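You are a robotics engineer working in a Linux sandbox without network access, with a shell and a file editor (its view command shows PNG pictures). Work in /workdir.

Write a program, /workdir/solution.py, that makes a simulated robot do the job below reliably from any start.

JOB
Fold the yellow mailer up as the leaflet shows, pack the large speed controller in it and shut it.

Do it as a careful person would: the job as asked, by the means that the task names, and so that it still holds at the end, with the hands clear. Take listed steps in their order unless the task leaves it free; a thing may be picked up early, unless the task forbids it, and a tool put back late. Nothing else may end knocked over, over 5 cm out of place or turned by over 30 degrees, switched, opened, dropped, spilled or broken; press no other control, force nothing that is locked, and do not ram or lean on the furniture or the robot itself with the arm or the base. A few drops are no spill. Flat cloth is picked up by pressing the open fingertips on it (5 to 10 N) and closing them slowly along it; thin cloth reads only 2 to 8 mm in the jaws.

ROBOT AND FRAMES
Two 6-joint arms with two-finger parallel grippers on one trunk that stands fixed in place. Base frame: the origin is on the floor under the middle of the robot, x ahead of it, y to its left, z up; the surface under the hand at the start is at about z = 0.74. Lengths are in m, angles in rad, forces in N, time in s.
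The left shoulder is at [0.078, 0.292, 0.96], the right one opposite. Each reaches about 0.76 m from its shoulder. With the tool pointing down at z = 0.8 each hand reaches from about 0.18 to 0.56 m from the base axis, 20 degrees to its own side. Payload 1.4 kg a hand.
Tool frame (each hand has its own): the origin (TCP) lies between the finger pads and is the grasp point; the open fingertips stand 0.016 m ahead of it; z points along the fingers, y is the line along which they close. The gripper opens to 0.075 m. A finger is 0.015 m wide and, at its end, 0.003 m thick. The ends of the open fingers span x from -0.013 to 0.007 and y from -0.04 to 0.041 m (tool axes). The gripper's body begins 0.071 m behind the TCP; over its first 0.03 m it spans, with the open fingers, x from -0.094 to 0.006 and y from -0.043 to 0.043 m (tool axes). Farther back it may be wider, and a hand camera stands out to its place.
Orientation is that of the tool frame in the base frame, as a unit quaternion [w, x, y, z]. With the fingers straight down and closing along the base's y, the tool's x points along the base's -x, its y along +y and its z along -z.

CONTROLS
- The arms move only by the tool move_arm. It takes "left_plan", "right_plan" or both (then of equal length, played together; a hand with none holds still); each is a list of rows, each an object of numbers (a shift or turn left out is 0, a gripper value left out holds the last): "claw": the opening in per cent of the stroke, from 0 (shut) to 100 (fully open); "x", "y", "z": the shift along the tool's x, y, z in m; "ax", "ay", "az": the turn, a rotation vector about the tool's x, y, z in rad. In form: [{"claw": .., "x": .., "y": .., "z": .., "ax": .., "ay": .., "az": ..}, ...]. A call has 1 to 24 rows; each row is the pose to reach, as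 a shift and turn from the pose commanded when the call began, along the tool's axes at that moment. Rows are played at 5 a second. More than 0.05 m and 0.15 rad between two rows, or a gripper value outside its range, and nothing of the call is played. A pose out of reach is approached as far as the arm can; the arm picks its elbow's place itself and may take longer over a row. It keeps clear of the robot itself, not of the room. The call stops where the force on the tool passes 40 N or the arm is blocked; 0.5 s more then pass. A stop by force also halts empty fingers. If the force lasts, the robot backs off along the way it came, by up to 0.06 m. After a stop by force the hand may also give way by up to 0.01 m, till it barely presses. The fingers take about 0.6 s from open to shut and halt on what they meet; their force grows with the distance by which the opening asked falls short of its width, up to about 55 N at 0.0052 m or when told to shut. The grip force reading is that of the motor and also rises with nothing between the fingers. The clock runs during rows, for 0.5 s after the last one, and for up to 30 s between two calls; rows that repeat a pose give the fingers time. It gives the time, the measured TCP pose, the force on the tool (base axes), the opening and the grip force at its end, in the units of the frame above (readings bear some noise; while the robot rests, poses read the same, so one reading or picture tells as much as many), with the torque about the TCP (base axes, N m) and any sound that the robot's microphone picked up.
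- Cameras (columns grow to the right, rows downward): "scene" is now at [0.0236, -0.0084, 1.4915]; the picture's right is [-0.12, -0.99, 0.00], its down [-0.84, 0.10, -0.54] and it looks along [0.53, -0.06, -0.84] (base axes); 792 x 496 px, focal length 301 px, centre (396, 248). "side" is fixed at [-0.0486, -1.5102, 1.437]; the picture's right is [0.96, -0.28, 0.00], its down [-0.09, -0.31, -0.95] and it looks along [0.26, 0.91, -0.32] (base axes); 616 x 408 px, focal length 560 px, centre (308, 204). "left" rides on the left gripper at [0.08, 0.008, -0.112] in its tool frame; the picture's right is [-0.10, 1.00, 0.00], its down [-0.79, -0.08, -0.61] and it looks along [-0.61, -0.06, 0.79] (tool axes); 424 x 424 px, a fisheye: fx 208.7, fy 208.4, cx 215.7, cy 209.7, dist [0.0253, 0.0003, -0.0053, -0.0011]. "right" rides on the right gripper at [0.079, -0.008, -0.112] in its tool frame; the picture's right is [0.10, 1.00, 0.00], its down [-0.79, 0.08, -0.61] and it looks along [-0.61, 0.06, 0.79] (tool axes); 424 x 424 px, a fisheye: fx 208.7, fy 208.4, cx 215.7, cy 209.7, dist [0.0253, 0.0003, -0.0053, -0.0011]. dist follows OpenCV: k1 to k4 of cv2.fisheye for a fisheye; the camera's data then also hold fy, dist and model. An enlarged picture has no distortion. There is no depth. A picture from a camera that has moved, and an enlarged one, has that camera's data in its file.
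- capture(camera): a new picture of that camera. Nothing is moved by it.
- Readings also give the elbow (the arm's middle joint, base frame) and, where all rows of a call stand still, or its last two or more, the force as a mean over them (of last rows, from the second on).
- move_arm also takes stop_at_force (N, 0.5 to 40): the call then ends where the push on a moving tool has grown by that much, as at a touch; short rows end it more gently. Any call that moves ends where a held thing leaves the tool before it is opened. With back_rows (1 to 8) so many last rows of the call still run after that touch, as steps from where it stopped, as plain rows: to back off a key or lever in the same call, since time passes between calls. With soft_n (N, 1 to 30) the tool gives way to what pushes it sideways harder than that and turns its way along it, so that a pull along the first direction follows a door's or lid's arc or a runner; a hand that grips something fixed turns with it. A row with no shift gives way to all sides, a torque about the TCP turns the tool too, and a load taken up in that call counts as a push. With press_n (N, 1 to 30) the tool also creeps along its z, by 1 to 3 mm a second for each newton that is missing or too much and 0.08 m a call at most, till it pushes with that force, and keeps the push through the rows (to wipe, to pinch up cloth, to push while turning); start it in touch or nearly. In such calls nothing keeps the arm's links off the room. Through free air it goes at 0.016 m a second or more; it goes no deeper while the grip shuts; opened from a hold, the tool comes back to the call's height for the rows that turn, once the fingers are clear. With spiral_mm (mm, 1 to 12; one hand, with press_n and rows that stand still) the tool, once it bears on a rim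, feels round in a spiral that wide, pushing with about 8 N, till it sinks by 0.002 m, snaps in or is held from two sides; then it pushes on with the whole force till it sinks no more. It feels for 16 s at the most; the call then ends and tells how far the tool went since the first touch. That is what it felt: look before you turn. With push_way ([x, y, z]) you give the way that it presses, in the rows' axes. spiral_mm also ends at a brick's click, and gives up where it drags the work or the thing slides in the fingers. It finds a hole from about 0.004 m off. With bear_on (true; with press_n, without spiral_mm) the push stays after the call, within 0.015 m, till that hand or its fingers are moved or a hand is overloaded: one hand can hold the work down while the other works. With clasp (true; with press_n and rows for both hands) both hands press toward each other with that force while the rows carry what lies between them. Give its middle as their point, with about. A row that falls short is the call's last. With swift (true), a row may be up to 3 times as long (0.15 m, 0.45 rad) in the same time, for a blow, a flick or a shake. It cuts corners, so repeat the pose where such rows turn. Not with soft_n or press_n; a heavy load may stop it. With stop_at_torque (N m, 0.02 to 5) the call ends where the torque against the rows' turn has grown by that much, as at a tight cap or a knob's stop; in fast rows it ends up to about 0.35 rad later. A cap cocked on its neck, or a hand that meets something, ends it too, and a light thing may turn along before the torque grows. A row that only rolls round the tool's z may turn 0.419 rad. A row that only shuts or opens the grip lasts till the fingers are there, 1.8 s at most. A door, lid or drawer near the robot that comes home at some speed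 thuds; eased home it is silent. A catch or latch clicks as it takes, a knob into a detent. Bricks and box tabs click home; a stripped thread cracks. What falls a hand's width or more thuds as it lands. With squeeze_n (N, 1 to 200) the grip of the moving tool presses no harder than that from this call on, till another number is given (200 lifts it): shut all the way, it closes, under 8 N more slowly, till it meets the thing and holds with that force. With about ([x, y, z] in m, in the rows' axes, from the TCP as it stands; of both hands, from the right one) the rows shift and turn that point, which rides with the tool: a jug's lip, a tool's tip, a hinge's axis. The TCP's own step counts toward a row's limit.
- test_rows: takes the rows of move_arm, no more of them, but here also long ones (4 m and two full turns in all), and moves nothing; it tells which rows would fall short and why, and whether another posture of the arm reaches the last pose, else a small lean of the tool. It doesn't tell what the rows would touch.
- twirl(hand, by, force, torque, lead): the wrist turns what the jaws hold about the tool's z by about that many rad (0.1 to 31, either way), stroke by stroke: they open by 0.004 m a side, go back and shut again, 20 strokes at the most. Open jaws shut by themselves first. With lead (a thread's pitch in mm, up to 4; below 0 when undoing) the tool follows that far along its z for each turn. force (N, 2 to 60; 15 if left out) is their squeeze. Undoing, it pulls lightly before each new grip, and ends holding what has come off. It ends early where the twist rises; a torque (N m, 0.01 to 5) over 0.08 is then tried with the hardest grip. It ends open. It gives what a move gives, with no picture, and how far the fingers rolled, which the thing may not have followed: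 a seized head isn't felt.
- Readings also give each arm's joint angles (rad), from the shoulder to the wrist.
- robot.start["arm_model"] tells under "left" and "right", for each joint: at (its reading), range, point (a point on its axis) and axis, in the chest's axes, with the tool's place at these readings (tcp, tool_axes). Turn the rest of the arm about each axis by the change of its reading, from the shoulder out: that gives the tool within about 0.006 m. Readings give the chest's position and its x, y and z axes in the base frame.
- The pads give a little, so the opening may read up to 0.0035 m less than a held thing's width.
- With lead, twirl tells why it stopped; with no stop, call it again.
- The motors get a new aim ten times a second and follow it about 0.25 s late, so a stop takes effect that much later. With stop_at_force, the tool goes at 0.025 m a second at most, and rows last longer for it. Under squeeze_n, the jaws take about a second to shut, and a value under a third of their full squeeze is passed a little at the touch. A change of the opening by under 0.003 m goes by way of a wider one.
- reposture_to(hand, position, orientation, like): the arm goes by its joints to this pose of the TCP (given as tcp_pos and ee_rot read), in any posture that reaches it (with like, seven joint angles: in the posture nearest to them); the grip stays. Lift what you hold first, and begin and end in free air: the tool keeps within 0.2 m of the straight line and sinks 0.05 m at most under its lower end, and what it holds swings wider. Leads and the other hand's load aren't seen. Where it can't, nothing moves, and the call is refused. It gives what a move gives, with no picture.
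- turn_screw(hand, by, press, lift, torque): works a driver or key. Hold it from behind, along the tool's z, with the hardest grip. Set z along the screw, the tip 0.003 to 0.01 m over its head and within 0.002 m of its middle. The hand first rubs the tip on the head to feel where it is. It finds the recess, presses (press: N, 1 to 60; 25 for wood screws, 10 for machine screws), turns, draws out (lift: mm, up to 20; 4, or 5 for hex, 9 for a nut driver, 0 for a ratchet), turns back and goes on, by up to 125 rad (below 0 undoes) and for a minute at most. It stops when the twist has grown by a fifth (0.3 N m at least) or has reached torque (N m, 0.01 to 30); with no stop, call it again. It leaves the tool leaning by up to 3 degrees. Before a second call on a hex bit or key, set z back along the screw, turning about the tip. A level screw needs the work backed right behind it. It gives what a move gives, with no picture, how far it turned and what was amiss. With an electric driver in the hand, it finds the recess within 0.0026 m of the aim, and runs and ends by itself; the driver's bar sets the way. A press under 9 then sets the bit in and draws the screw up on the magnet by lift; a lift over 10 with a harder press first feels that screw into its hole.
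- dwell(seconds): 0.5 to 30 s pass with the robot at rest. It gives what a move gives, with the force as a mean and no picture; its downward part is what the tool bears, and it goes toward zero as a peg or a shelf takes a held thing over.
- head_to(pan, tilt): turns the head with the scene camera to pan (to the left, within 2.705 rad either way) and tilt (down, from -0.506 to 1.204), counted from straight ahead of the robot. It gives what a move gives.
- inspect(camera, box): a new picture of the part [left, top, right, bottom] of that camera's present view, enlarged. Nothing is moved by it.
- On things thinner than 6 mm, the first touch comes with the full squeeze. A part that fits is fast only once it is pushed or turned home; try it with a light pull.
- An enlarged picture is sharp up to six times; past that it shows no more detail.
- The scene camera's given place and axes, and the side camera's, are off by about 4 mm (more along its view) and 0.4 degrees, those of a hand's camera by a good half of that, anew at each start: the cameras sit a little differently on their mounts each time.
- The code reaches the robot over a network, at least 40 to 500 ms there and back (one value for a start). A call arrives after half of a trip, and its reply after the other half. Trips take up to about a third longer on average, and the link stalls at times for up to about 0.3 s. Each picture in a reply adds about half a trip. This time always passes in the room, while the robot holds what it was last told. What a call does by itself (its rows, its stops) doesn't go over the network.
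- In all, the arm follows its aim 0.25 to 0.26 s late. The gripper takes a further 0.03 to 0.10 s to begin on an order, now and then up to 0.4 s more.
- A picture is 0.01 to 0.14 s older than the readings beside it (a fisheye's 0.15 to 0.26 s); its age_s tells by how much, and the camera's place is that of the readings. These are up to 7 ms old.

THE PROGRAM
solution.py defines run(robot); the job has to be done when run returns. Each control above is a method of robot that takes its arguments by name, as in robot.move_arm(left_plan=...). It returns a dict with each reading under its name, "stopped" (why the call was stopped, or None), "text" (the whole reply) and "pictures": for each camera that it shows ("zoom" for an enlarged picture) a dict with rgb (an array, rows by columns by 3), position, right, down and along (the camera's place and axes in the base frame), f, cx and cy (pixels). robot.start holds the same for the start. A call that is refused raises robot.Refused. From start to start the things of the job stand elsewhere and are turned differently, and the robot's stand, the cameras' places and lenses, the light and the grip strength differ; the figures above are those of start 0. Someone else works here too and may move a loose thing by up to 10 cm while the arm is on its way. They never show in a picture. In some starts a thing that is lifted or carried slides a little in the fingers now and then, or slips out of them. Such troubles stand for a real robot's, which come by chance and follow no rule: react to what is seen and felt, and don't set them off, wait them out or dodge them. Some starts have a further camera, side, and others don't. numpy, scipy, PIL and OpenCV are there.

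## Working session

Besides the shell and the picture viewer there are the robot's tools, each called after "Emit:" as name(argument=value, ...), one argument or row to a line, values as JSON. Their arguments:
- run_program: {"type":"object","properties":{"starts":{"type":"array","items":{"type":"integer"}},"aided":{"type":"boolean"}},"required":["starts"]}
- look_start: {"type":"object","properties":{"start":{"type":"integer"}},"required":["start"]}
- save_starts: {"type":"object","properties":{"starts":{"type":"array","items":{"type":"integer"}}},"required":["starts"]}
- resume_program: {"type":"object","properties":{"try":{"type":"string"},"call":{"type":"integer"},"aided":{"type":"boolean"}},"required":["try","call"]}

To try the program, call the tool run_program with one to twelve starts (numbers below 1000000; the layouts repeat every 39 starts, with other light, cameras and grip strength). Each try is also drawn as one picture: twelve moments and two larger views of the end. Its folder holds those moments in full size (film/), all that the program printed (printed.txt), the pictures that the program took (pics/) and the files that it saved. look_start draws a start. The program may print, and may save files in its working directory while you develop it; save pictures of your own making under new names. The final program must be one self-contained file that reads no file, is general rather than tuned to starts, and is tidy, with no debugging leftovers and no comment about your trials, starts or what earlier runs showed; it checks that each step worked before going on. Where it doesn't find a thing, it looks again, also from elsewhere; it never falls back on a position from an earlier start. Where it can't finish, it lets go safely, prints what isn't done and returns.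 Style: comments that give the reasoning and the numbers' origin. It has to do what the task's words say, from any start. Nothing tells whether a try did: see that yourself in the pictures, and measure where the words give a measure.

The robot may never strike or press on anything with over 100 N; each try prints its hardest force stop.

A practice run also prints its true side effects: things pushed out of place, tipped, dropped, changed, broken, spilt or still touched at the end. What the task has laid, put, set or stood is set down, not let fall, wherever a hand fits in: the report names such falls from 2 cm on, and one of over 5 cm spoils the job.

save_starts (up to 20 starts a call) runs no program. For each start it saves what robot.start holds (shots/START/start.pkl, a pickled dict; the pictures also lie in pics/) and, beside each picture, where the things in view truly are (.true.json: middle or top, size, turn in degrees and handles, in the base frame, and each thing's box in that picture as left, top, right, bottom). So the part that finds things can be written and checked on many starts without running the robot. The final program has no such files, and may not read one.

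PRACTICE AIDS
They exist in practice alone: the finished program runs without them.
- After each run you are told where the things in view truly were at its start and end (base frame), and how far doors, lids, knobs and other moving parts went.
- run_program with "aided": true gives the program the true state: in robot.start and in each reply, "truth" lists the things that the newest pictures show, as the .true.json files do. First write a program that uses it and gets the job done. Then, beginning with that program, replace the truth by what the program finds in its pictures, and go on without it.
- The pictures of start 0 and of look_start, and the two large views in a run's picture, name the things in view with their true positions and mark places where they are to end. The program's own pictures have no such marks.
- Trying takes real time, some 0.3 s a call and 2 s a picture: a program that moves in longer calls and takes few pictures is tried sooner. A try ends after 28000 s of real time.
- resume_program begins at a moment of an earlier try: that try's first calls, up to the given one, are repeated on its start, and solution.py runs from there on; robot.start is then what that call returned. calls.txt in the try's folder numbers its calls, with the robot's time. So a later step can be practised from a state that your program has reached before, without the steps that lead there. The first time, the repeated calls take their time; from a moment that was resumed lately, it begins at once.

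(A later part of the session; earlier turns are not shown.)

```bash
cd /workdir && cat src/40_job.py
```

```text
# ---------------------------------------------------------------- looking and plain moves

def hand(bearing, outward=0, backward=0):
    """A hand's axes in the mailer's frame.

    It points down with its camera toward bearing (degrees from x: 270 is toward the robot, 360
    outward); then its body leans by so many degrees toward x and toward y.  The fingers are
    straight on the camera's side and widen by 94 mm on the other, so that side needs room.
    """
    return rot(np.radians([-backward, outward, 0])) @ turn(Z, bearing) @ np.diag([1.0, -1, -1])


def angles(name, low, high):
    """Choices for one fold, for Bench.see."""
    return [{name: angle} for angle in range(low, high + 1, 3)]


class Bench(Motion):
    """Knows where things are, and how to put the hands on them."""

    def __init__(self, robot):
        super().__init__(robot)
        self.scene = self.table = self.place = self.controller = None
        self.scene_error = np.zeros(6)
        self.folds = dict.fromkeys(PANELS, 0.0)

    def overview(self):
        self.scene = Picture(self.robot.capture(camera="scene")["pictures"]["scene"])
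        self.scene.nudge(self.scene_error)
        return self.scene

    def close_up(self, points, margin):
        """An enlarged scene picture that holds these base-frame points."""
        pixels = self.scene.project(points)
        low = np.clip(pixels.min(axis=0) - margin, 0, self.scene.size - 20)
        high = np.clip(pixels.max(axis=0) + margin, low + 20, self.scene.size)
        reply = self.robot.inspect(camera="scene", box=[int(v) for v in (*low, *high)])
        picture = Picture(reply["pictures"]["zoom"])
        picture.nudge(self.scene_error)
        return picture

    def hand_picture(self, h):
        picture = Picture(self.robot.capture(camera=h)["pictures"][h])
        picture.p, picture.R = self.arms[h].camera_pose()
        return picture

    def find_blank(self):
        """Find the flat blank anywhere on the table, and correct the scene camera by it."""
        self.scene_error = np.zeros(6)
        _, place = match_silhouette(self.overview(), is_yellow, panel_corners({}), MIDDLE,
                                    range(-180, 180, 3), 480, 5)
        picture = self.close_up(place.to_base(RIM_POINTS), 12)
        p, R = picture.p, picture.R
        place, share = fit_blank(picture, place, (30, 15, 6, 3), free_camera=True)
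        if share < 0.3:
            raise Failed("the flat mailer is not to be seen")
        self.place, self.scene_error = place, np.r_[picture.p - p, rotvec(picture.R @ R.T)]

    def find_controller(self):
        """Find the controller anywhere on the table; if need be, with the hands elsewhere."""
        for ahead in (None, 0.25, 0.4):
            if ahead:
                self.park(ahead=ahead, aside=0.5)
            rough = spot_controller(self.overview())
            picture = self.close_up(rough.to_base(CONTROLLER), 45)
            self.controller = fit_controller(picture, rough, 40)
            if self.controller:
                return
        raise Failed("the speed controller is not to be seen")

    def see(self, *choices):
        """Measure the mailer's place and folds; each of choices lists folds to pick from."""
        corners = np.vstack([np.vstack(panel_corners({**self.folds, **choice}))
                             for choice in [{}] + sum(choices, [])[::5]])
        picture = self.close_up(self.place.to_base(corners), 20)
        # A crease that has never been bent stays flat; a bent one is slack by some degrees.
        doubts = {name: 8 if abs(angle) > 2 else 1 for name, angle in self.folds.items()}
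        doubts["floor"] = 3 if 2 < self.folds["back"] < 70 else 0.1
        view = fit_mailer(picture, self.place, {**self.folds, "floor": 0}, doubts, choices)
        if view.share_found() < 0.45:
            raise Failed("the mailer is not where or as it should be")
        self.place, self.folds = view.place, view.folds

    def calibrate(self, h):
        """Learn an arm's errors from what its camera sees of the flat blank in varied poses."""
        arm = self.arms[h]
        arm.sightings = []
        for x, y, z, bearing, outward, backward in (
                (0, 60, 130, 290, 0, 0), (30, 20, 110, 340, 35, 0), (-20, 80, 90, 270, 10, -20),
                (60, 0, 90, 300, 40, 10), (0, 30, 80, 360, 0, 10), (80, 60, 90, 320, 20, -25),
                (20, 60, 80, 250, 30, 0), (0, 20, 70, 310, 10, 0), (100, 0, 80, 270, 0, -10)):
            goal = self.at(h, (x, y, z), hand(bearing, outward, backward))
            if self.reach(goal) is not None:
                self.swing(goal)
                picture = self.hand_picture(h)
                reaches = (25, 14, 7, 3, 3) if len(arm.sightings) < 2 else (10, 5, 3, 3)
                if fit_camera(picture, self.place, reaches) > 100:
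                    arm.learn(picture.p, picture.R)
        self.park(h)

    def at(self, h, p, R, gap=0, push=(0, 0, 0), finger=None):
        """A goal in the mailer's frame, given as for the right hand and mirrored for the left.

        With finger, p is not between the fingertips but on the one that lies that way.
        """
        if finger is not None:
            p = p - R[:, 1] * np.sign(R[:, 1] @ finger) * gap / 2
        mirror = np.array([SIDE[h], 1, 1])
        R = mirror[:, None] * R * [1, SIDE[h], 1]
        return Goal(h, self.place.to_base(mirror * p), self.place.R @ R, gap,
                    self.place.R @ (mirror * push))

    def tips(self, h):
        """Where a hand's fingertips are, in the terms of at."""
        return self.place.to_own(self.arms[h].pose()[0]) * [SIDE[h], 1, 1]

    def beside(self, goal, shift):
        """A goal without force, shifted from this one in the terms of at."""
        return goal.but(self.place.R @ np.multiply(shift, [SIDE[goal.hand], 1, 1]), push=(0, 0, 0))

    def park(self, *hands, ahead=0.25, aside=0.38):
        """Take the hands well out of the scene camera's way."""
        self.swing(*(Goal(h, [ahead, -SIDE[h] * aside, 0.98], hand(180)) for h in hands or HANDS))

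    def ready(self, *hands):
        """Hold the hands beside the mailer, clear of its raised lid and of the view on it."""
        self.swing(*(self.at(h, (230, -30, 120), hand(360, 25, -10)) for h in hands or HANDS))

    def press(self, force, *goals, above=45, within=5):
        """Set hands down from above, gently, and then bear down with force."""
        self.swing(*(goal.but(above * Z) for goal in goals))
        doubt = 6 if self.arms[goals[0].hand].sightings else 14
        self.move(70, *(goal.but(doubt * Z) for goal in goals), free=True)
        self.settle(*(goal.hand for goal in goals), within=within)
        self.move(15, *([goal.but(push=-part * force * Z) for part in (0, 0.5, 1)]
                        for goal in goals))

    def lift(self, *hands, by=50):
        """Ease off, then rise."""
        goals = [self.arms[h].goal for h in hands]
        self.move(70, *([goal.but(push=goal.push * part) for part in (0.6, 0.3, 0.1, 0)]
                        + [self.beside(goal, by * Z)] for goal in goals))

    def work(self, speed, path, brace=0.6):
        """Move one hand while the other, bearing on the mailer, takes up its sideways push."""
        held = self.arms[OTHER[path[0].hand]].goal
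        self.move(speed, path,
                  [held.but(push=[*-brace * goal.push[:2], held.push[2]]) for goal in path])

    def back_off(self):
        """After trouble: set down what is carried, let go, and draw the hands up and aside."""
        self.options = {"squeeze_n": 200}
        for h, arm in sorted(self.arms.items(), key=lambda item: -item[1].pose()[0][2]):
            now = Goal(h, *arm.pose(), arm.gap)
            if self.carrying and arm.width > 30:
                self.carrying = False
                now = now.but(p=[*now.p[:2], TABLE + 12 * MM])
                self.options["stop_at_force"] = 12
                with suppress(Failed):
                    self.move(25, now)
            gap = min(STROKE, arm.width + 20) if arm.width > 1.5 else 0
            with suppress(Failed):
                self.move(60, [now.but(gap=gap), now.but(-40 * now.R[:, 2], gap=gap)])
                self.move(60, now.but(-90 * now.R[:, 2], gap=gap))
        self.carrying = False
        self.ready() if self.folds["back"] > 20 else self.park()

    def ensure(self, what, done, step, look, tries=3):
        """Do a step and look at the outcome, again if need be, till it is done."""
        trouble = "it did not stay so"
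        for _ in range(tries):
            if done():
                return
            try:
                step()
            except (Failed, self.robot.Refused) as error:
                trouble = error
                self.back_off()
            look()
        if not done():
            raise Failed(f"could not {what}: {trouble}")


# ---------------------------------------------------------------- making room

# Places on the flat blank (mm) where a fingertip has card for 22 mm all round.
SPOTS = np.array([(x, y, 6) for x in range(-165, 166, 15) for y in range(-80, 230, 15)
                  if cv2.pointPolygonTest(OUTLINE, (x, y), True) > 22])
# Round the mailer, the hands and their cameras come lower than the controller's top in here.
ELBOW_ROOM = np.array([(0, -200, 0), (380, -200, 0), (380, 60, 0), (200, 115, 0), (0, 115, 0)])
# Corners of a hand's body and camera (mm, from the fingertips, in the tool's axes).
HAND_CORNERS = np.array([(x, side * y, z) for side in (-1, 1) for x, y, z in
                         ((6, 63, -78), (-94, 63, -78), (100, 20, -120), (100, 20, -152))])


def clears_deck(goal):
    """The arms stand on a deck that reaches to x = 0.15 m and up to z = 0.89 m."""
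    corners = goal.p + HAND_CORNERS * MM @ goal.R.T
    return np.all((corners[:, 0] > 0.17) | (corners[:, 2] > 0.92))


class Mover(Bench):
    """Slides the mailer and carries the controller."""

    def slide_path(self, h, spots, places):
        """Goals that take a fingertip along with the mailer, from the best spot that allows it."""
        middle = places[len(places) // 2]
        # Far apart and on either side of the card's middle, the hands turn it most surely.
        ideal = middle.origin - SIDE[h] * 0.125 * Y
        distances = np.linalg.norm(middle.to_base(spots) - ideal, axis=1)
        for spot, lean in product(spots[np.argsort(distances)[:np.sum(distances < 0.085)]],
                                  (35, 48)):
            R = turn(Z, -90) @ hand(270 + 90 * SIDE[h], lean * SIDE[h], -8)
            path = [Goal(h, place.to_base(spot), R) for place in places]
            if all(goal.p[0] > self.table.near + 0.025 and clears_deck(goal)
                   and SIDE[h] * (place.y - goal.p[1]) > 0.06
                   for goal, place in zip(path, places)) \
                    and all(self.reach(goal.but(45 * Z)) is not None for goal in path):
                return path
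        return None

    def slide(self, places, spots):
        """Press on the card with both hands, and slide it as far along places as they reach.

        Fingers grip card twice as well as card grips the table, so it follows them.
        """
        for count in range(min(len(places), 8), 1, -1):
            paths = [self.slide_path(h, spots, places[:count]) for h in HANDS]
            if all(paths):
                break
        else:
            raise Failed("the hands do not reach the mailer")
        self.press(7, *(path[0] for path in paths))
        ways = [unit(np.gradient([goal.p for goal in path], axis=0)) for path in paths]
        self.move(40, *([goal.but(push=4 * way - 7 * Z) for goal, way in zip(*both)]
                        for both in zip(paths, ways)))
        self.lift(*HANDS)
        self.place = places[count - 1]

    def grasps(self, place, leans, quarters=range(4)):
        """Goals for the open right hand round the controller at place, the handiest first."""
        toward_foot = self.arms["right"].points[0] - place.origin
        home = np.degrees(np.arctan2(toward_foot[1], toward_foot[0]))
        options = []
        for lean in leans:
            for quarter in quarters:
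                way = turn(Z, place.yaw + 90 * quarter)
                # Low on its base, and off its middle toward the straight side of the fingers.
                goal = Goal("right", place.origin + way @ [9 * MM, 0, 10 * MM],
                            way @ hand(0, lean), STROKE)
                if clears_deck(goal) and all(self.reach(goal.but(up * Z)) is not None
                                             for up in (0, 65)):
                    awkward = abs(wrap(place.yaw + 90 * quarter - home)) + 2 * abs(lean - 30)
                    options.append((awkward + 30 * (quarter % 2), lean, goal))
        return [option[1:] for option in sorted(options, key=lambda option: option[0])]

    def pick_controller(self, leans):
        """Grip the controller and lift it clear of the table; gives the hand's lean."""
        options = self.grasps(self.controller, leans)
        if not options:
            raise Failed("the speed controller is out of reach")
        lean, goal = options[0]
        self.swing(goal.but(65 * Z))
        # It may have been moved meanwhile, so the hand's own camera has the last word.
        seen = fit_controller(self.hand_picture("right"), self.controller, 25)
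        if not seen:
            raise Failed("the speed controller is no longer where it was")
        change = turn(Z, wrap(2 * (seen.yaw - self.controller.yaw)) / 2)
        goal = goal.but(p=seen.origin + change @ (goal.p - self.controller.origin),
                        R=change @ goal.R)
        self.move(60, goal.but(40 * Z), free=True)
        self.settle("right")
        self.move(35, goal)
        self.grip("right", 0, squeeze_n=35)
        if not 38 < self.arms["right"].width < 62:      # it is 46 mm wide and 58 mm long
            raise Failed("the fingers missed the speed controller")
        self.carrying = True
        self.move(40, goal.but(18 * Z, gap=0))
        return lean

    def set_controller_down(self, goal):
        self.move(40, goal.but(10 * Z, gap=0))
        self.move(15, [goal.but(gap=0), goal.but(gap=0, push=-4 * Z)])
        self.carrying = False
        gap = min(STROKE, self.arms["right"].width + 18)
        self.options = {"squeeze_n": 200}
        self.move(15, goal.but(gap=0))
        self.grip("right", gap)
        self.move(60, goal.but(55 * Z - 20 * goal.R[:, 2], gap=gap))

    def clearance(self, route, stations):
        """For each cell of the table, how far (mm) it is from the card's way and the work."""
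        parts = [place.to_base(part) for place in route for part in panel_corners({})]
        needed = self.table.mask(parts + [place.to_base(ELBOW_ROOM) for place in stations])
        return cv2.distanceTransform(1 - needed, cv2.DIST_L2, 5) * Table.CELL

    def clear_controller(self, route, stations):
        """Set the controller aside if it is in the way, or awkward to pack from where it lies."""
        clearance = self.clearance(route, stations)

        def is_aside():
            cell = np.linalg.norm(self.table.grid - self.controller.origin, axis=-1).argmin()
            return clearance.flat[cell] > 40 and self.grasps(self.controller, [30])

        def set_aside():
            lean = self.pick_controller([30, 15, 0, -30, 42, 52])
            # The clearest free spot in reach; 40 mm clear the controller's corners.
            free = cv2.distanceTransform(np.uint8(~self.table.taken), cv2.DIST_L2, 5) * Table.CELL
            room, spots = np.minimum(clearance, free)[::3, ::3], self.table.grid[::3, ::3]
            far = np.linalg.norm((spots - self.arms["right"].points[0])[..., :2], axis=-1)
            handy = (far > 0.25) & (far < 0.46 + 0.2 * np.sin(np.radians(lean)))
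            merit = np.minimum(room, 55) - 50 * np.linalg.norm(spots - [0.5, -0.1, TABLE], axis=-1)
            handy &= np.minimum(free, self.clearance([self.place], []))[::3, ::3] > 45
            for x, y, _ in spots[handy][np.argsort(-merit[handy])[:100]]:
                for _, goal in self.grasps(Place(x, y, 190), [lean], [0]):
                    self.move(80, goal.but(18 * Z, gap=0))
                    self.set_controller_down(goal)
                    return self.park("right")
            raise Failed("there is no free spot in reach")
        self.ensure("set the speed controller aside", is_aside, set_aside, self.find_controller, 5)

    def survey(self):
        """Find the blank, the controller and the room on the table; look round if need be."""
        self.park()
        for pan in (0, 0.4, -0.4):
            self.robot.head_to(pan=pan, tilt=1.05)
            with suppress(Failed):
                self.find_blank()
                self.find_controller()
                self.table = Table(self.scene, self.place, self.controller)
                return
        raise Failed("could not find the flat mailer and the speed controller")

    def stations(self):
        """Where to lay the mailer for its front wall, for its back wall, and for the rest.

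        Both hands reach all of it when its lid points away from the robot and it lies a little
        to the left; the fingers need 215 mm of bare table beside its middle.
        """
        y = max(0.065, self.table.right + 0.215)
        behind = np.array([(x, 290 if x < 0 else 270, 0) for x in range(-180, 71, 10)])
        farthest = 0.36 + self.table.room_behind(Place(0.36, y, -90).to_base(behind))
        # The finger that pries the front wall must be well on the table or well off its edge.
        front = max(min(0.35, farthest), self.table.near + 0.125)
        if front > 0.38:
            front = self.table.near + 0.072
        return (Place(front, y, -90), Place(np.clip(farthest, 0.28, front), y, -90),
                Place(0.395, 0.065, -87))

    def lay_out(self, station, later):
        """Bring the flat blank to its station, and calibrate both arms on it."""
        def stroke():
            route = self.table.route(self.place, station)
            self.clear_controller(route, [station, *later])
            self.slide(route, SPOTS)
            self.park()

        def look():
            self.find_blank()
            self.find_controller()
        for _ in range(3):
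            self.ensure("slide the mailer into reach", lambda: self.place.near(station, 10, 4),
                        stroke, look, 9)
            self.clear_controller([station], [station, *later])
            for h in HANDS:
                self.calibrate(h)
            before = self.place
            self.see()
            if self.place.near(before, 3, 1) and all(len(arm.sightings) >= 5
                                                     for arm in self.arms.values()):
                return
            look()
        raise Failed("could not calibrate the hands on the flat mailer")

    def shift(self, station):
        """Slide the partly folded mailer by its side walls, which still lie flat."""
        def stroke():
            self.slide([self.place, station], np.array([(-118, -10, 6), (118, -10, 6)]))
            self.ready()
        self.ensure("slide the mailer on", lambda: self.place.near(station, 10, 3.5),
                    stroke, self.see, 4)
```

```bash
cd /workdir && cat src/50_steps.py src/60_run.py
```

```text
# ---------------------------------------------------------------- folding
#
# Lengths are in mm in the mailer's frame, with x toward the side of the hand that works.
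# A crease yields at about 0.2 N m per 100 mm and springs back to about 0.6 of the angle it was
# bent to, so a fold that is to stay at 90 degrees is bent to 150.  The arms give way sideways
# by some 6 mm per newton, so each path names the force that its crease should take.

def polar(hinge, out, radius, angle, off=0):
    """A point of a panel that lay flat toward out and is folded up by angle; off lies outside."""
    return hinge + turn(np.cross(out, Z), angle) @ (radius * out - off * Z)


def inward(out, angle):
    """The way that folds such a panel further."""
    return turn(np.cross(out, Z), angle) @ Z


def on_lid(lid, radius, off=0):
    """A point of the lid in front of the backstop, with the lid so many degrees from upright."""
    return polar((-15, 51.5, 54.4), Y, radius, 90 + lid, off)


def tilted(toward_robot, outward):
    """A hand that closes along y, turned about the lid's crease."""
    return turn(X, toward_robot) @ hand(360, outward)


class Folder(Mover):
    """The steps of the leaflet."""

    def pry(self, h, hinge, out, length, bearing, rest=0, top=28, squeeze=15):
        """Raise a panel that no finger fits under.

        One finger stands on the card behind the crease, the other squeezes the panel's cut
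        edge, and the hand tips over the first to carry that edge up.
        """
        reach, rise = length * np.cos(np.radians(rest)), length * np.sin(np.radians(rest))
        behind = min(70 - reach - 0.1 * rise, 50)   # leaves the outer finger 5 mm beyond the edge

        def goal(lean, width, gap, force):
            return self.at(h, polar(hinge - behind * out + 4.5 * Z, out, width / 2, lean),
                           turn(np.cross(out, Z), lean) @ hand(bearing), gap, -force * Z)

        def squeezing(lean):
            across = rise + 1.5 + behind * np.sin(np.radians(lean))
            width = behind * np.cos(np.radians(lean)) + np.sqrt(max(length**2 - across**2, 0))
            return goal(lean, width, 7.5, 22)
        self.press(22, goal(-3, STROKE, STROKE, 0), above=30 + rise, within=1.5)
        self.options = {"squeeze_n": squeeze}
        self.move(20, squeezing(-3))
        self.wait(0.5)
        self.move(25, [squeezing(lean) for lean in np.linspace(0, top, 4)[1:]])
        self.move(60, [goal(top, gap, gap, 11)
                       for gap in np.linspace(self.arms[h].width, STROKE, 4)[1:]])
        self.options = {"squeeze_n": 200}
        self.lift(h, by=30 + 1.3 * rise)
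        self.park(h)

    def loosen(self, h):
        """Pry up the end of a side wall, so that a finger can get under it later."""
        name = h + " inner"

        def step():
            self.folds[name] = 6
            self.pry(h, (140, -25, 0), X, 53.7, 270)
        self.ensure(f"loosen the {h} wall", lambda: self.folds[name] > 3.5, step, self.see)

    def loosen_back(self):
        """The same for the back wall, by its ear, since the lid hangs on its own edge."""
        def step():
            self.folds["back"] = 5
            self.pry("left", (96, 51.5, 0), Y, 49, 355, top=20)
        self.ensure("loosen the back wall", lambda: self.folds["back"] > 3.5, step, self.see)

    def crease(self, h, hinge, out, R, aim):
        """Press a wall down toward the floor till it is bent to aim, and let it rise."""
        def goal(angle, force):
            return self.at(h, polar(hinge, out, 42, angle, 5), R,
                           push=force * unit(inward(out, angle) - Z))
        for more, force in ((0, 10), (5, 14), (8, 17), (10, 20), (12, 23), (14, 26)):
            self.move(40, goal(aim + more, force))
            along, up = (self.tips(h) - hinge) @ np.column_stack([out, Z])
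            if np.degrees(np.arctan2(up, along) + 6 / np.hypot(up, along)) > aim:
                break
        self.move(60, goal(aim + more, 0.8 * force))
        self.wait(4)        # the crease goes on setting for a few seconds
        self.move(50, [goal(angle, part * force)
                       for angle, part in ((148, 0.5), (138, 0.15), (120, 0), (105, 0))])

    def raise_front(self):
        def pry():
            rest = max(self.folds["front"], 0)
            self.folds["front"] += 15
            self.pry("left", (55, -51.5, 0), -Y, 52.9, 360, rest, 30, 15 if rest < 8 else 11)

        def fold():
            rest = self.folds["front"]
            hinge, R = np.array([42, -51.5, 1.5]), hand(360, 30, -5)
            self.ready()
            self.press(22, self.at("right", (50, 22, 6), hand(360, 35, -5)))
            self.swing(self.at("left", (42, -100, 90), R))
            self.move(80, self.at("left", (42, -100, min(36, 0.62 * rest)), R))
            self.work(40, [self.at("left", polar(hinge, -Y, 42, angle, 5), R,
                                   push=force * unit(inward(-Y, angle) - 0.6 * Z))
                           for angle, force in ((90, 3), (105, 5), (120, 7), (135, 8))])
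            self.crease("left", hinge, -Y, R, next(aims))
            self.folds.update({"front": 88, "left front ear": -16, "right front ear": -16})
            self.move(60, self.at("left", (42, -72, 45), R))
            self.lift(*HANDS, by=70)
            self.ready()

        def look():
            self.see(angles("front", 0, 105))
        aims = iter((145, 149, 153))
        # From 45 degrees on, a fingertip pushes the wall up instead of jamming on its edge.
        self.ensure("pry up the front wall", lambda: self.folds["front"] > 45, pry, look, 7)
        self.ensure("fold the front wall", lambda: self.folds["front"] > 82, fold, look)

    def raise_back(self):
        """Swing the back wall up by the lid, whose length keeps the force small."""
        def hinge(angle):
            return np.array([np.interp(angle, (90, 125), (48, 25)), 51.5, 1.5])

        def axes(angle):
            return hand(270, np.interp(angle, (100, 135), (45, 20)),
                        np.interp(angle, (20, 70), (-20, 0)))

        def goal(angle, radius=163, moment=200, slide=0):
            way = inward(Y, angle) + slide * inward(Y, angle + 90)
            return self.at("left", polar(hinge(angle), Y, radius, angle, 5), axes(angle),
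                           push=moment / radius * way)

        def lift():
            self.press(16, self.at("right", (30, 5, 6), hand(360, 28, -14)), above=65)
            # In under the tuck flap from its side, behind the wing.
            self.swing(self.at("left", (95, 217, 60), axes(0)))
            self.move(60, self.at("left", (85, 217, 9), axes(0)), free=True)
            self.settle("left")
            self.move(30, [self.at("left", p, axes(0)) for p in ((66, 217, 9), (50, 214, 22))])
            self.folds["back"] = 46
            self.move(70, [goal(angle) for angle in range(15, 91, 15)])
            self.move(100, [goal(angle, moment=0) for angle in (75, 60, 45, 38)]
                      + [self.beside(goal(38), (110, 0, 0))])
            self.lift("right", by=70)
            self.ready()

        def fold():
            # The lid will sweep over the floor, so the right hand holds its side wall instead.
            self.press(22, self.at("right", (174, 0, 6.5), hand(360, 38), 67))
            start = goal(min(self.folds["back"] - 8, 60), moment=0)
            self.swing(self.beside(start, (110, 0, 0)))
            self.move(100, start, free=True)
            # The finger slides down the lid onto the wall, or the lid's crease would give.
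            self.move(60, [goal(60, 163, 100), goal(75), goal(90, 158, 250, 0.5)]
                      + [goal(angle, radius, 300, 1) for angle, radius in
                         ((105, 135), (120, 110), (130, 85), (135, 62), (138, 44))])
            self.crease("left", hinge(140), Y, axes(140), next(aims))
            self.folds.update({"back": 87, "left back ear": -12, "right back ear": -12})
            self.move(70, [self.at("left", (40, 62, 47), hand(270, 35, 3)),
                           self.at("left", (70, 85, 60), hand(270, 45, 3)),
                           self.at("left", (170, 85, 100), hand(270, 45))])
            self.lift("right")
            self.ready()

        def look():
            self.see(angles("back", 0, 105))
        aims = iter((145, 149, 153))
        self.ensure("lift the back wall", lambda: self.folds["back"] > 30, lift, look)
        self.ensure("fold the back wall", lambda: self.folds["back"] > 80, fold, look)

    def poke_ear(self, h, end):
        """Turn an ear in with the shut fingers, low down so that its wall is not pushed over."""
        def axes(angle):
            # These leans keep the hand clear of the lid and the walls all the way round.
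            if end == "back":
                knots = (-30, 0, 50, 100)
                table = (386, 388, 388, 365), (50, 48, 42, 34), (-30, -26, -24, -20)
            else:
                knots, table = (0, 50, 100), ((370, 372, 365), (44, 45, 42), (-20, -16, 0))
            return hand(*(np.interp(angle, knots, row) for row in table))

        def goal(angle):
            along, outside = (turn(Z, -sign * angle) @ axis for axis in (X, sign * Y))
            height = np.interp(angle, (-30, 0, 50, 90, 140), (15, 13, 18, 20, 15))
            push = (-outside * np.interp(angle, (-25, 0, 60, 110), (0, 1.6, 1.6, 1.2))
                    - Z * np.interp(angle, (60, 120), (0, 1.2)))
            return self.at(h, (80, sign * 52, height) + 38 * along + 7 * outside, axes(angle),
                           push=push)
        sign, top = (1, 162) if end == "back" else (-1, 146)
        self.swing(self.beside(goal(0), (35, 0, 30)).but(R=goal(-30).R))
        self.move(80, [self.beside(goal(-30), x * X) for x in (35, 3)], free=True)
        self.folds[f"{h} {end} ear"] = 84
        self.move(45, [goal(angle) for angle in np.linspace(-15, top, 11)])
        self.wait(2)
        self.move(70, [self.beside(goal(angle), 0 * X) for angle in np.linspace(top - 15, 75, 4)]
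                  + [self.beside(goal(70), 50 * X)])

    def fold_ears(self, h):
        def still_out():
            return [end for end in ("back", "front") if self.folds[f"{h} {end} ear"] < 72]

        def step():
            self.press(14, self.at(OTHER[h], (39, 5, 6), hand(360, 30, -14)), above=65)
            for end in still_out():
                self.poke_ear(h, end)
            self.lift(OTHER[h], by=70)
            self.ready()

        def look():
            self.see(angles(h + " back ear", -30, 120), angles(h + " front ear", -30, 120))
        self.ensure(f"turn in the {h} ears", lambda: not still_out(), step, look)

    def square_walls(self, h):
        """Nudge the back and front walls upright, so that their ears lie low under the roll."""
        def goal(x, y, z, force=0):
            return self.at(h, (x, y, z), hand(270, 45, 8 * (y > 0)), push=force * Y)
        self.swing(goal(160, 75, 60))
        self.move(80, goal(66, 75, 34), free=True)
        self.move(30, goal(66, 55, 34, -1))
        self.move(100, [goal(66, 75, 34), goal(150, 75, 45), goal(150, -85, 40),
                        goal(66, -85, 30)], free=True)
        self.move(30, goal(66, -72, 30, 1))     # here the fingers' wide side touches the wall
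        self.move(100, [goal(66, -85, 30), goal(150, -85, 45)])

    def raise_side(self, h):
        """Slip a fingertip under the loosened side wall and swing it up; it stays half way."""
        def goal(p, push=(0, 0, 0)):
            return self.at(h, p, hand(270, 45, -19), 45, push, finger=X)
        hinge = (83.3, -27, 1.5)
        self.swing(goal((207, -27, 40)))
        self.move(60, goal((207, -27, 8)), free=True)
        self.settle(h)
        self.move(30, [goal((196, -27, 8)), goal((180, -27, 11))])
        self.move(60, [goal(polar(hinge, X, 95, angle, 3), 2 * inward(X, angle))
                       for angle in (15, 30, 45, 60, 75, 85)])
        self.move(80, [goal(polar(hinge, X, 100, 60, 3)), goal(polar(hinge, X, 140, 45, 3))])

    def roll_goal(self, h, angle):
        """The inner finger on the inner wall, when that has turned by angle from flat.

        The ears stop the outer wall at 90 degrees; from there on the two creases of the wall's
        top bend, and the outer finger closes in to keep the outer wall upright.
        """
        if angle <= 90:
            p = polar((83.3, -19, 1.5), X, 87, angle, 2)
        else:
            crease = polar((83.3, -19, 54.5), X, 6.8, 45 + angle / 2)
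            p = polar(crease, X, 27, angle, np.interp(angle, (180, 270), (3, 1.5)))
        lean = np.interp(angle, (40, 90), (20, 12))
        to_outer = (np.interp(angle, (180, 215), (102, 85)) - p[0]) / np.cos(np.radians(lean))
        gap = np.interp(angle, (40, 90), (0, 55)) if angle <= 90 else min(55, to_outer)
        push = inward(X, min(angle, 170)) * np.interp(angle, (40, 90, 115, 180, 215),
                                                      (0, 1, 4, 7, 6))
        if angle > 170:
            push[0] = -np.interp(angle, (170, 225), (1.4, 3))
        return self.at(h, p, hand(270, lean, -20), gap, push, finger=-X)

    def latch(self, h):
        """Pinch the inner wall against the outer, and draw it down till its tab clicks home."""
        def goal(z, gap, down=0, lean=-2):
            return self.at(h, (85, -19, z), hand(270, lean, -20), gap, -down * Z, finger=X)
        self.heard = []
        self.move(30, [goal(24, 36, 2, 4), goal(16, 36, 1)])
        self.move(15, [goal(16, gap) for gap in (31, 26, 22, 18, 15, 13)]
                  + [goal(15, 9, 3), goal(12, 9, 7), goal(8, 9, 10)])
        # A wall that has not latched springs open, and would cling between half-open fingers.
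        gap, aside = (30, 0) if "click" in self.heard else (STROKE, 8)
        free = self.at(h, (self.tips(h)[0], -19, 10), hand(270, 0, -20), 15)
        self.move(60, free)
        self.move(20, self.beside(free, aside * X).but(gap=gap))
        self.move(60, self.beside(free, (aside, 0, 75)).but(gap=gap))
        self.move(120, self.beside(free, (130, -20, 100)).but(gap=gap))

    def fold_side(self, h):
        def folds(outer, top, inner):
            return {h + " outer": outer, h + " top": top, h + " inner": inner}

        def step():
            # With its camera toward the robot, the holding hand is narrow toward the other.
            holder = self.at(OTHER[h], (36, -16, 5.5), hand(270, 12, -18))
            self.swing(self.beside(holder, (120, -10, 90)))
            self.press(20, holder, above=70)
            if self.folds[h + " outer"] < 25:
                if self.folds[OTHER[h] + " outer"] < 25:
                    self.square_walls(h)
                self.raise_side(h)
            if self.folds[h + " top"] + self.folds[h + " inner"] < 60:
                start = self.roll_goal(h, 28)
                self.move(80, [self.beside(start, (40, 0, 10)), start])
                self.work(40, [self.roll_goal(h, angle) for angle in range(45, 211, 15)])
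            else:
                # A wall that was rolled and sprang back only needs standing up again.
                path = [self.at(h, (x, -19, z), hand(270, 32, -20), gap, finger=X) for x, z, gap in
                        ((150, 80, 75), (135, 25, 75), (105, 35, 75), (85, 42, 75), (85, 42, 50))]
                self.swing(path[0])
                self.work(40, path[1:] + [self.roll_goal(h, angle) for angle in (195, 210)])
            self.lift(OTHER[h], by=80)
            self.move(120, self.beside(holder, (130, -10, 100)))
            self.folds.update(folds(89.5, 83, 96))
            self.latch(h)
            self.ready()

        def look():
            self.see([folds(outer, *rest) for outer in range(0, 91, 4) for rest in
                      ((0, 6), (20, 20), (40, 35), (54, 45), (54, 65), (70, 80), (83, 96))])
        self.ensure(f"lock the {h} wall", lambda: self.folds[h + " outer"] > 80
                    and self.folds[h + " top"] + self.folds[h + " inner"] > 160, step, look)

    def fold_wing(self, h):
        """Sweep a wing round with one finger while the other passes behind the lid; then pinch."""
        def axes(angle):
            return (turn(Z, np.interp(angle, (0, 90), (6, 0)))
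                    @ hand(np.interp(angle, (45, 120), (350, 360)), 60))

        def sweep(angle):
            along, outside = (turn(Z, -angle) @ axis for axis in (X, Y))
            return self.at(h, (72.2, 54, 92) + 33 * along + 5 * outside, axes(angle),
                           np.interp(angle, (0, 90, 135), (38, 49, 38)),
                           -outside * np.interp(angle, (-15, 15, 90), (0, 4, 4.5)), finger=-Y)

        def pinch(gap, force=0, x=50):
            return self.at(h, (x, 57, 92), axes(135), gap, -force * X, finger=Y)

        def step():
            holder = self.at(OTHER[h], (40, -8, 6), hand(360, 22, -16))
            self.swing(self.beside(holder, (80, -40, 80)))
            self.press(22, holder, above=55)
            self.swing(self.beside(sweep(-30), 35 * X))
            self.move(80, self.beside(sweep(-30), 4 * X), free=True)
            self.folds[name] = 93
            self.work(40, [sweep(angle) for angle in range(-15, 136, 15)], 0.5)
            self.move(20, [pinch(28, 2.5), pinch(22, 1.5), pinch(16, 1), pinch(next(gaps))])
            self.wait(2)
            self.move(40, [pinch(30), pinch(45), pinch(55), pinch(55, x=110)])
            self.lift(OTHER[h], by=70)
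            self.ready()
        name, gaps = h + " wing", iter((11, 9, 7))
        self.ensure(f"fold the {name}", lambda: self.folds[name] > 85, step,
                    lambda: self.see(angles(name, -15, 120)))

    def pack(self):
        def is_inside():
            x, y, _ = self.place.to_own(self.controller.origin)
            return abs(x) < 35 and -8 < y < 22      # which leaves the tuck flap its way down

        def step():
            if not self.controller.near(self.place, 90, 180):
                self.clear_controller([], [self.place])
            # At this lean the hand fits between the front wall and the upright lid.
            R = hand(270, 0, -self.pick_controller([30]))
            # Low over the table, over the side wall in front of the wing, and in.
            way = [(150, -55, 30), (145, -55, 80), (0, -55, 80)]
            if not self.controller.near(self.place, 90, 180):
                self.move(90, [self.at("right", p, R) for p in way + [(0, -4, 72)]])
            self.settle("right")
            self.set_controller_down(self.at("right", (0, -4, 13), R))
            self.move(120, [self.at("right", (x, -70, 100), R, 60) for x in (0, 150)])
            self.ready("right")

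        def look():
            self.see()
            self.find_controller()
        self.find_controller()
        self.ensure("pack the speed controller", is_inside, step, look, 4)

    def plant_backstop(self):
        """Stand the left fingers on the table behind the box, which is too light to stay put."""
        stop = self.at("left", (8, 62, 5), hand(270, 50, 1))
        self.swing(self.beside(stop, (170, 20, 60)))
        self.move(100, [self.beside(stop, (20, 20, 20)), stop.but(6 * Z)], free=True)
        self.settle("left")
        self.move(15, [stop.but(push=-force * Z) for force in (0, 6, 12)])

    def clear_backstop(self):
        stop = self.arms["left"].goal
        self.lift("left", by=8)
        self.move(100, [self.beside(stop, (20, 20, 20)), self.beside(stop, (170, 20, 60))])
        self.ready()

    def fold_flap(self):
        """Take the tuck flap between the fingers and turn it forward about its crease.

        It is bent no further than the tuck needs, since its spring is what holds the lid shut.
        """
        def goal(angle, gap, effort=0, radius=7):
            crease = (-15, np.interp(angle, (25, 80), (58, 68)), 154)
            return self.at("right", polar(crease, Y, radius, 90 + angle), tilted(angle, 38), gap,
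                           1.5 * effort * (Y - Z))

        def step():
            self.plant_backstop()
            self.swing(self.beside(goal(8, 50), (100, 0, 40)))
            self.move(80, [self.beside(goal(8, 50), (20, 0, 30)), goal(8, 50)], free=True)
            self.move(60, [goal(8, gap) for gap in (40, 30, 22, 15, 10, 6)])
            self.folds["flap"] = 45
            top = next((angle for angle in (80, 77, 74) if self.reach(goal(angle, 0)) is not None),
                       70)
            self.move(70, [goal(25, 4.5, 0.5)] + [goal(angle, 4.5, 1) for angle in (40, 55, top)])
            self.wait(2)
            self.move(70, [goal(55, 6, 0.5), goal(44, 12)])
            self.grip("right", 25)
            self.move(70, goal(44, 25, radius=75))
            self.move(120, self.beside(goal(44, 25, radius=75), (130, -30, 0)))
            self.clear_backstop()
        self.ensure("fold the tuck flap", lambda: self.folds["flap"] > 33, step,
                    lambda: self.see(angles("lid", -12, 45), angles("flap", 0, 70)))

    def straddle(self, lid, flap, push=(0, 0), radius=30, off=3):
        """The front finger on the flap and, once the lid leans, the rear finger on the lid."""
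        tilt = np.interp(lid, (0, 35, 55, 72), (20, 5, 8, 20))
        p, normal = polar(on_lid(lid, 99.6), Y, radius, 90 + lid + flap, off), inward(Y, 90 + lid)
        gap = (on_lid(lid, 0, 2) - p) @ normal / (turn(X, tilt) @ Y @ normal)
        gap += np.interp(flap, (74, 97), (25, 0))
        return self.at("right", p, tilted(tilt, 24), np.clip(gap, 35, STROKE), (0, *push),
                       finger=-Y)

    def felt_lid(self):
        """The lid's angle, from where the rear finger stands on it."""
        arm = self.arms["right"]
        across = arm.pose()[1][:, 1] @ self.place.R
        _, y, z = self.tips("right") + across * np.sign(across[1]) * arm.width / 2 - on_lid(0, 0)
        return np.degrees(np.arctan2(-y, z - 2))

    def tuck(self):
        """Draw the lid down by its flap, steer the flap inside the front wall, and press home."""
        def on_top(lid, gap, tilt, down, back=0):
            return self.at("right", on_lid(lid, 68, 3), tilted(tilt, 24), gap, (0, back, -down),
                           finger=Y)
        rest, bent = self.folds["back"] + self.folds["lid"] - 90, self.folds["flap"]
        self.plant_backstop()
        over = self.straddle(rest, bent, radius=45, off=35)
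        self.swing(self.beside(over, (130, -30, 10)))
        self.move(100, [over] + [self.straddle(rest, bent, off=off) for off in (22, 9)], free=True)
        self.settle("right")
        self.move(30, [self.straddle(rest + 1, bent + 3),
                       self.straddle(rest + 8, bent + 16, (-0.5, -1.5))])
        # The flap's edge passes the wall's top with the lid at 64 degrees, and is inside it
        # if bent by over 104.  What the hand lags by at each stage adds to its push.
        more = np.zeros(2)
        for lid, flap, push in ((15, 74, (0, -3)), (27, 84, (1, -3)), (38, 97, (1.8, -3)),
                                (48, 110, (2.2, -3)), (57, 116, (2.2, -3)), (70, 114, (2.2, -5.5)),
                                (71, 114, (2.2, -6.5)), (72, 114, (2.2, -8)), (72, 114, (2.2, -11))):
            if flap > bent + 20 and self.felt_lid() < 66.5:
                self.move(30, self.straddle(max(lid, rest + 10), flap, push + more))
                arm = self.arms["right"]
                more += ((arm.goal.p - arm.pose()[0]) @ self.place.R)[1:] * (60, 100)
        # Tipping the hand back draws the front finger up out of the box before it opens.
        lid = max(self.felt_lid() + 3, 72)
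        self.folds.update(lid=91, flap=88)
        self.move(30, [on_top(lid, 54, 10, 6, 2), on_top(lid, 62, 0, 6, 1),
                       on_top(lid + 2, 70, -3, 6, 0.5), on_top(92, 70, -8, 10, 0.5)])
        self.wait(2)
        self.lift("right", by=25)
        # The flap has pressed the front wall outward on its way down: stand it up again.
        self.move(80, [self.at("right", (-25, -95, z), tilted(20, 24)) for z in (85, 42)])
        self.move(25, self.at("right", (-25, -52, 42), tilted(20, 24), push=2 * Y))
        self.move(80, [self.at("right", p, tilted(20, 24)) for p in ((-25, -85, 50), (90, -90, 90))])
        self.clear_backstop()

    def shut(self):
        def look():
            self.see([{"lid": lid, "flap": flap} for lid in range(-6, 70, 4)
                      for flap in range(30, 100, 8)]
                     + [{"lid": lid, "flap": 178 - lid} for lid in range(70, 95, 3)])
        self.ensure("shut the lid", lambda: self.folds["lid"] > 85, self.tuck, look, 4)

    def do_job(self):
        self.survey()
        front, back, rest = self.stations()
        self.lay_out(front, [back, rest])
        self.loosen_back()
        for h in HANDS:
            self.loosen(h)
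        self.raise_front()
        self.shift(back)
        self.raise_back()
        self.shift(rest)
        for fold in (self.fold_ears, self.fold_side, self.fold_wing):
            self.find_controller()
            self.clear_controller([], [self.place])
            for h in ("right", "left"):
                fold(h)
        self.pack()
        self.fold_flap()
        self.shut()
        self.park()


def run(robot):
    folder = Folder(robot)
    try:
        folder.do_job()
        print("The mailer is folded, the speed controller is in it and the lid is shut.")
    except (Failed, robot.Refused) as error:
        print(f"The mailer is not packed and shut: {error}.")
        with suppress(Failed, robot.Refused):
            folder.back_off()
```

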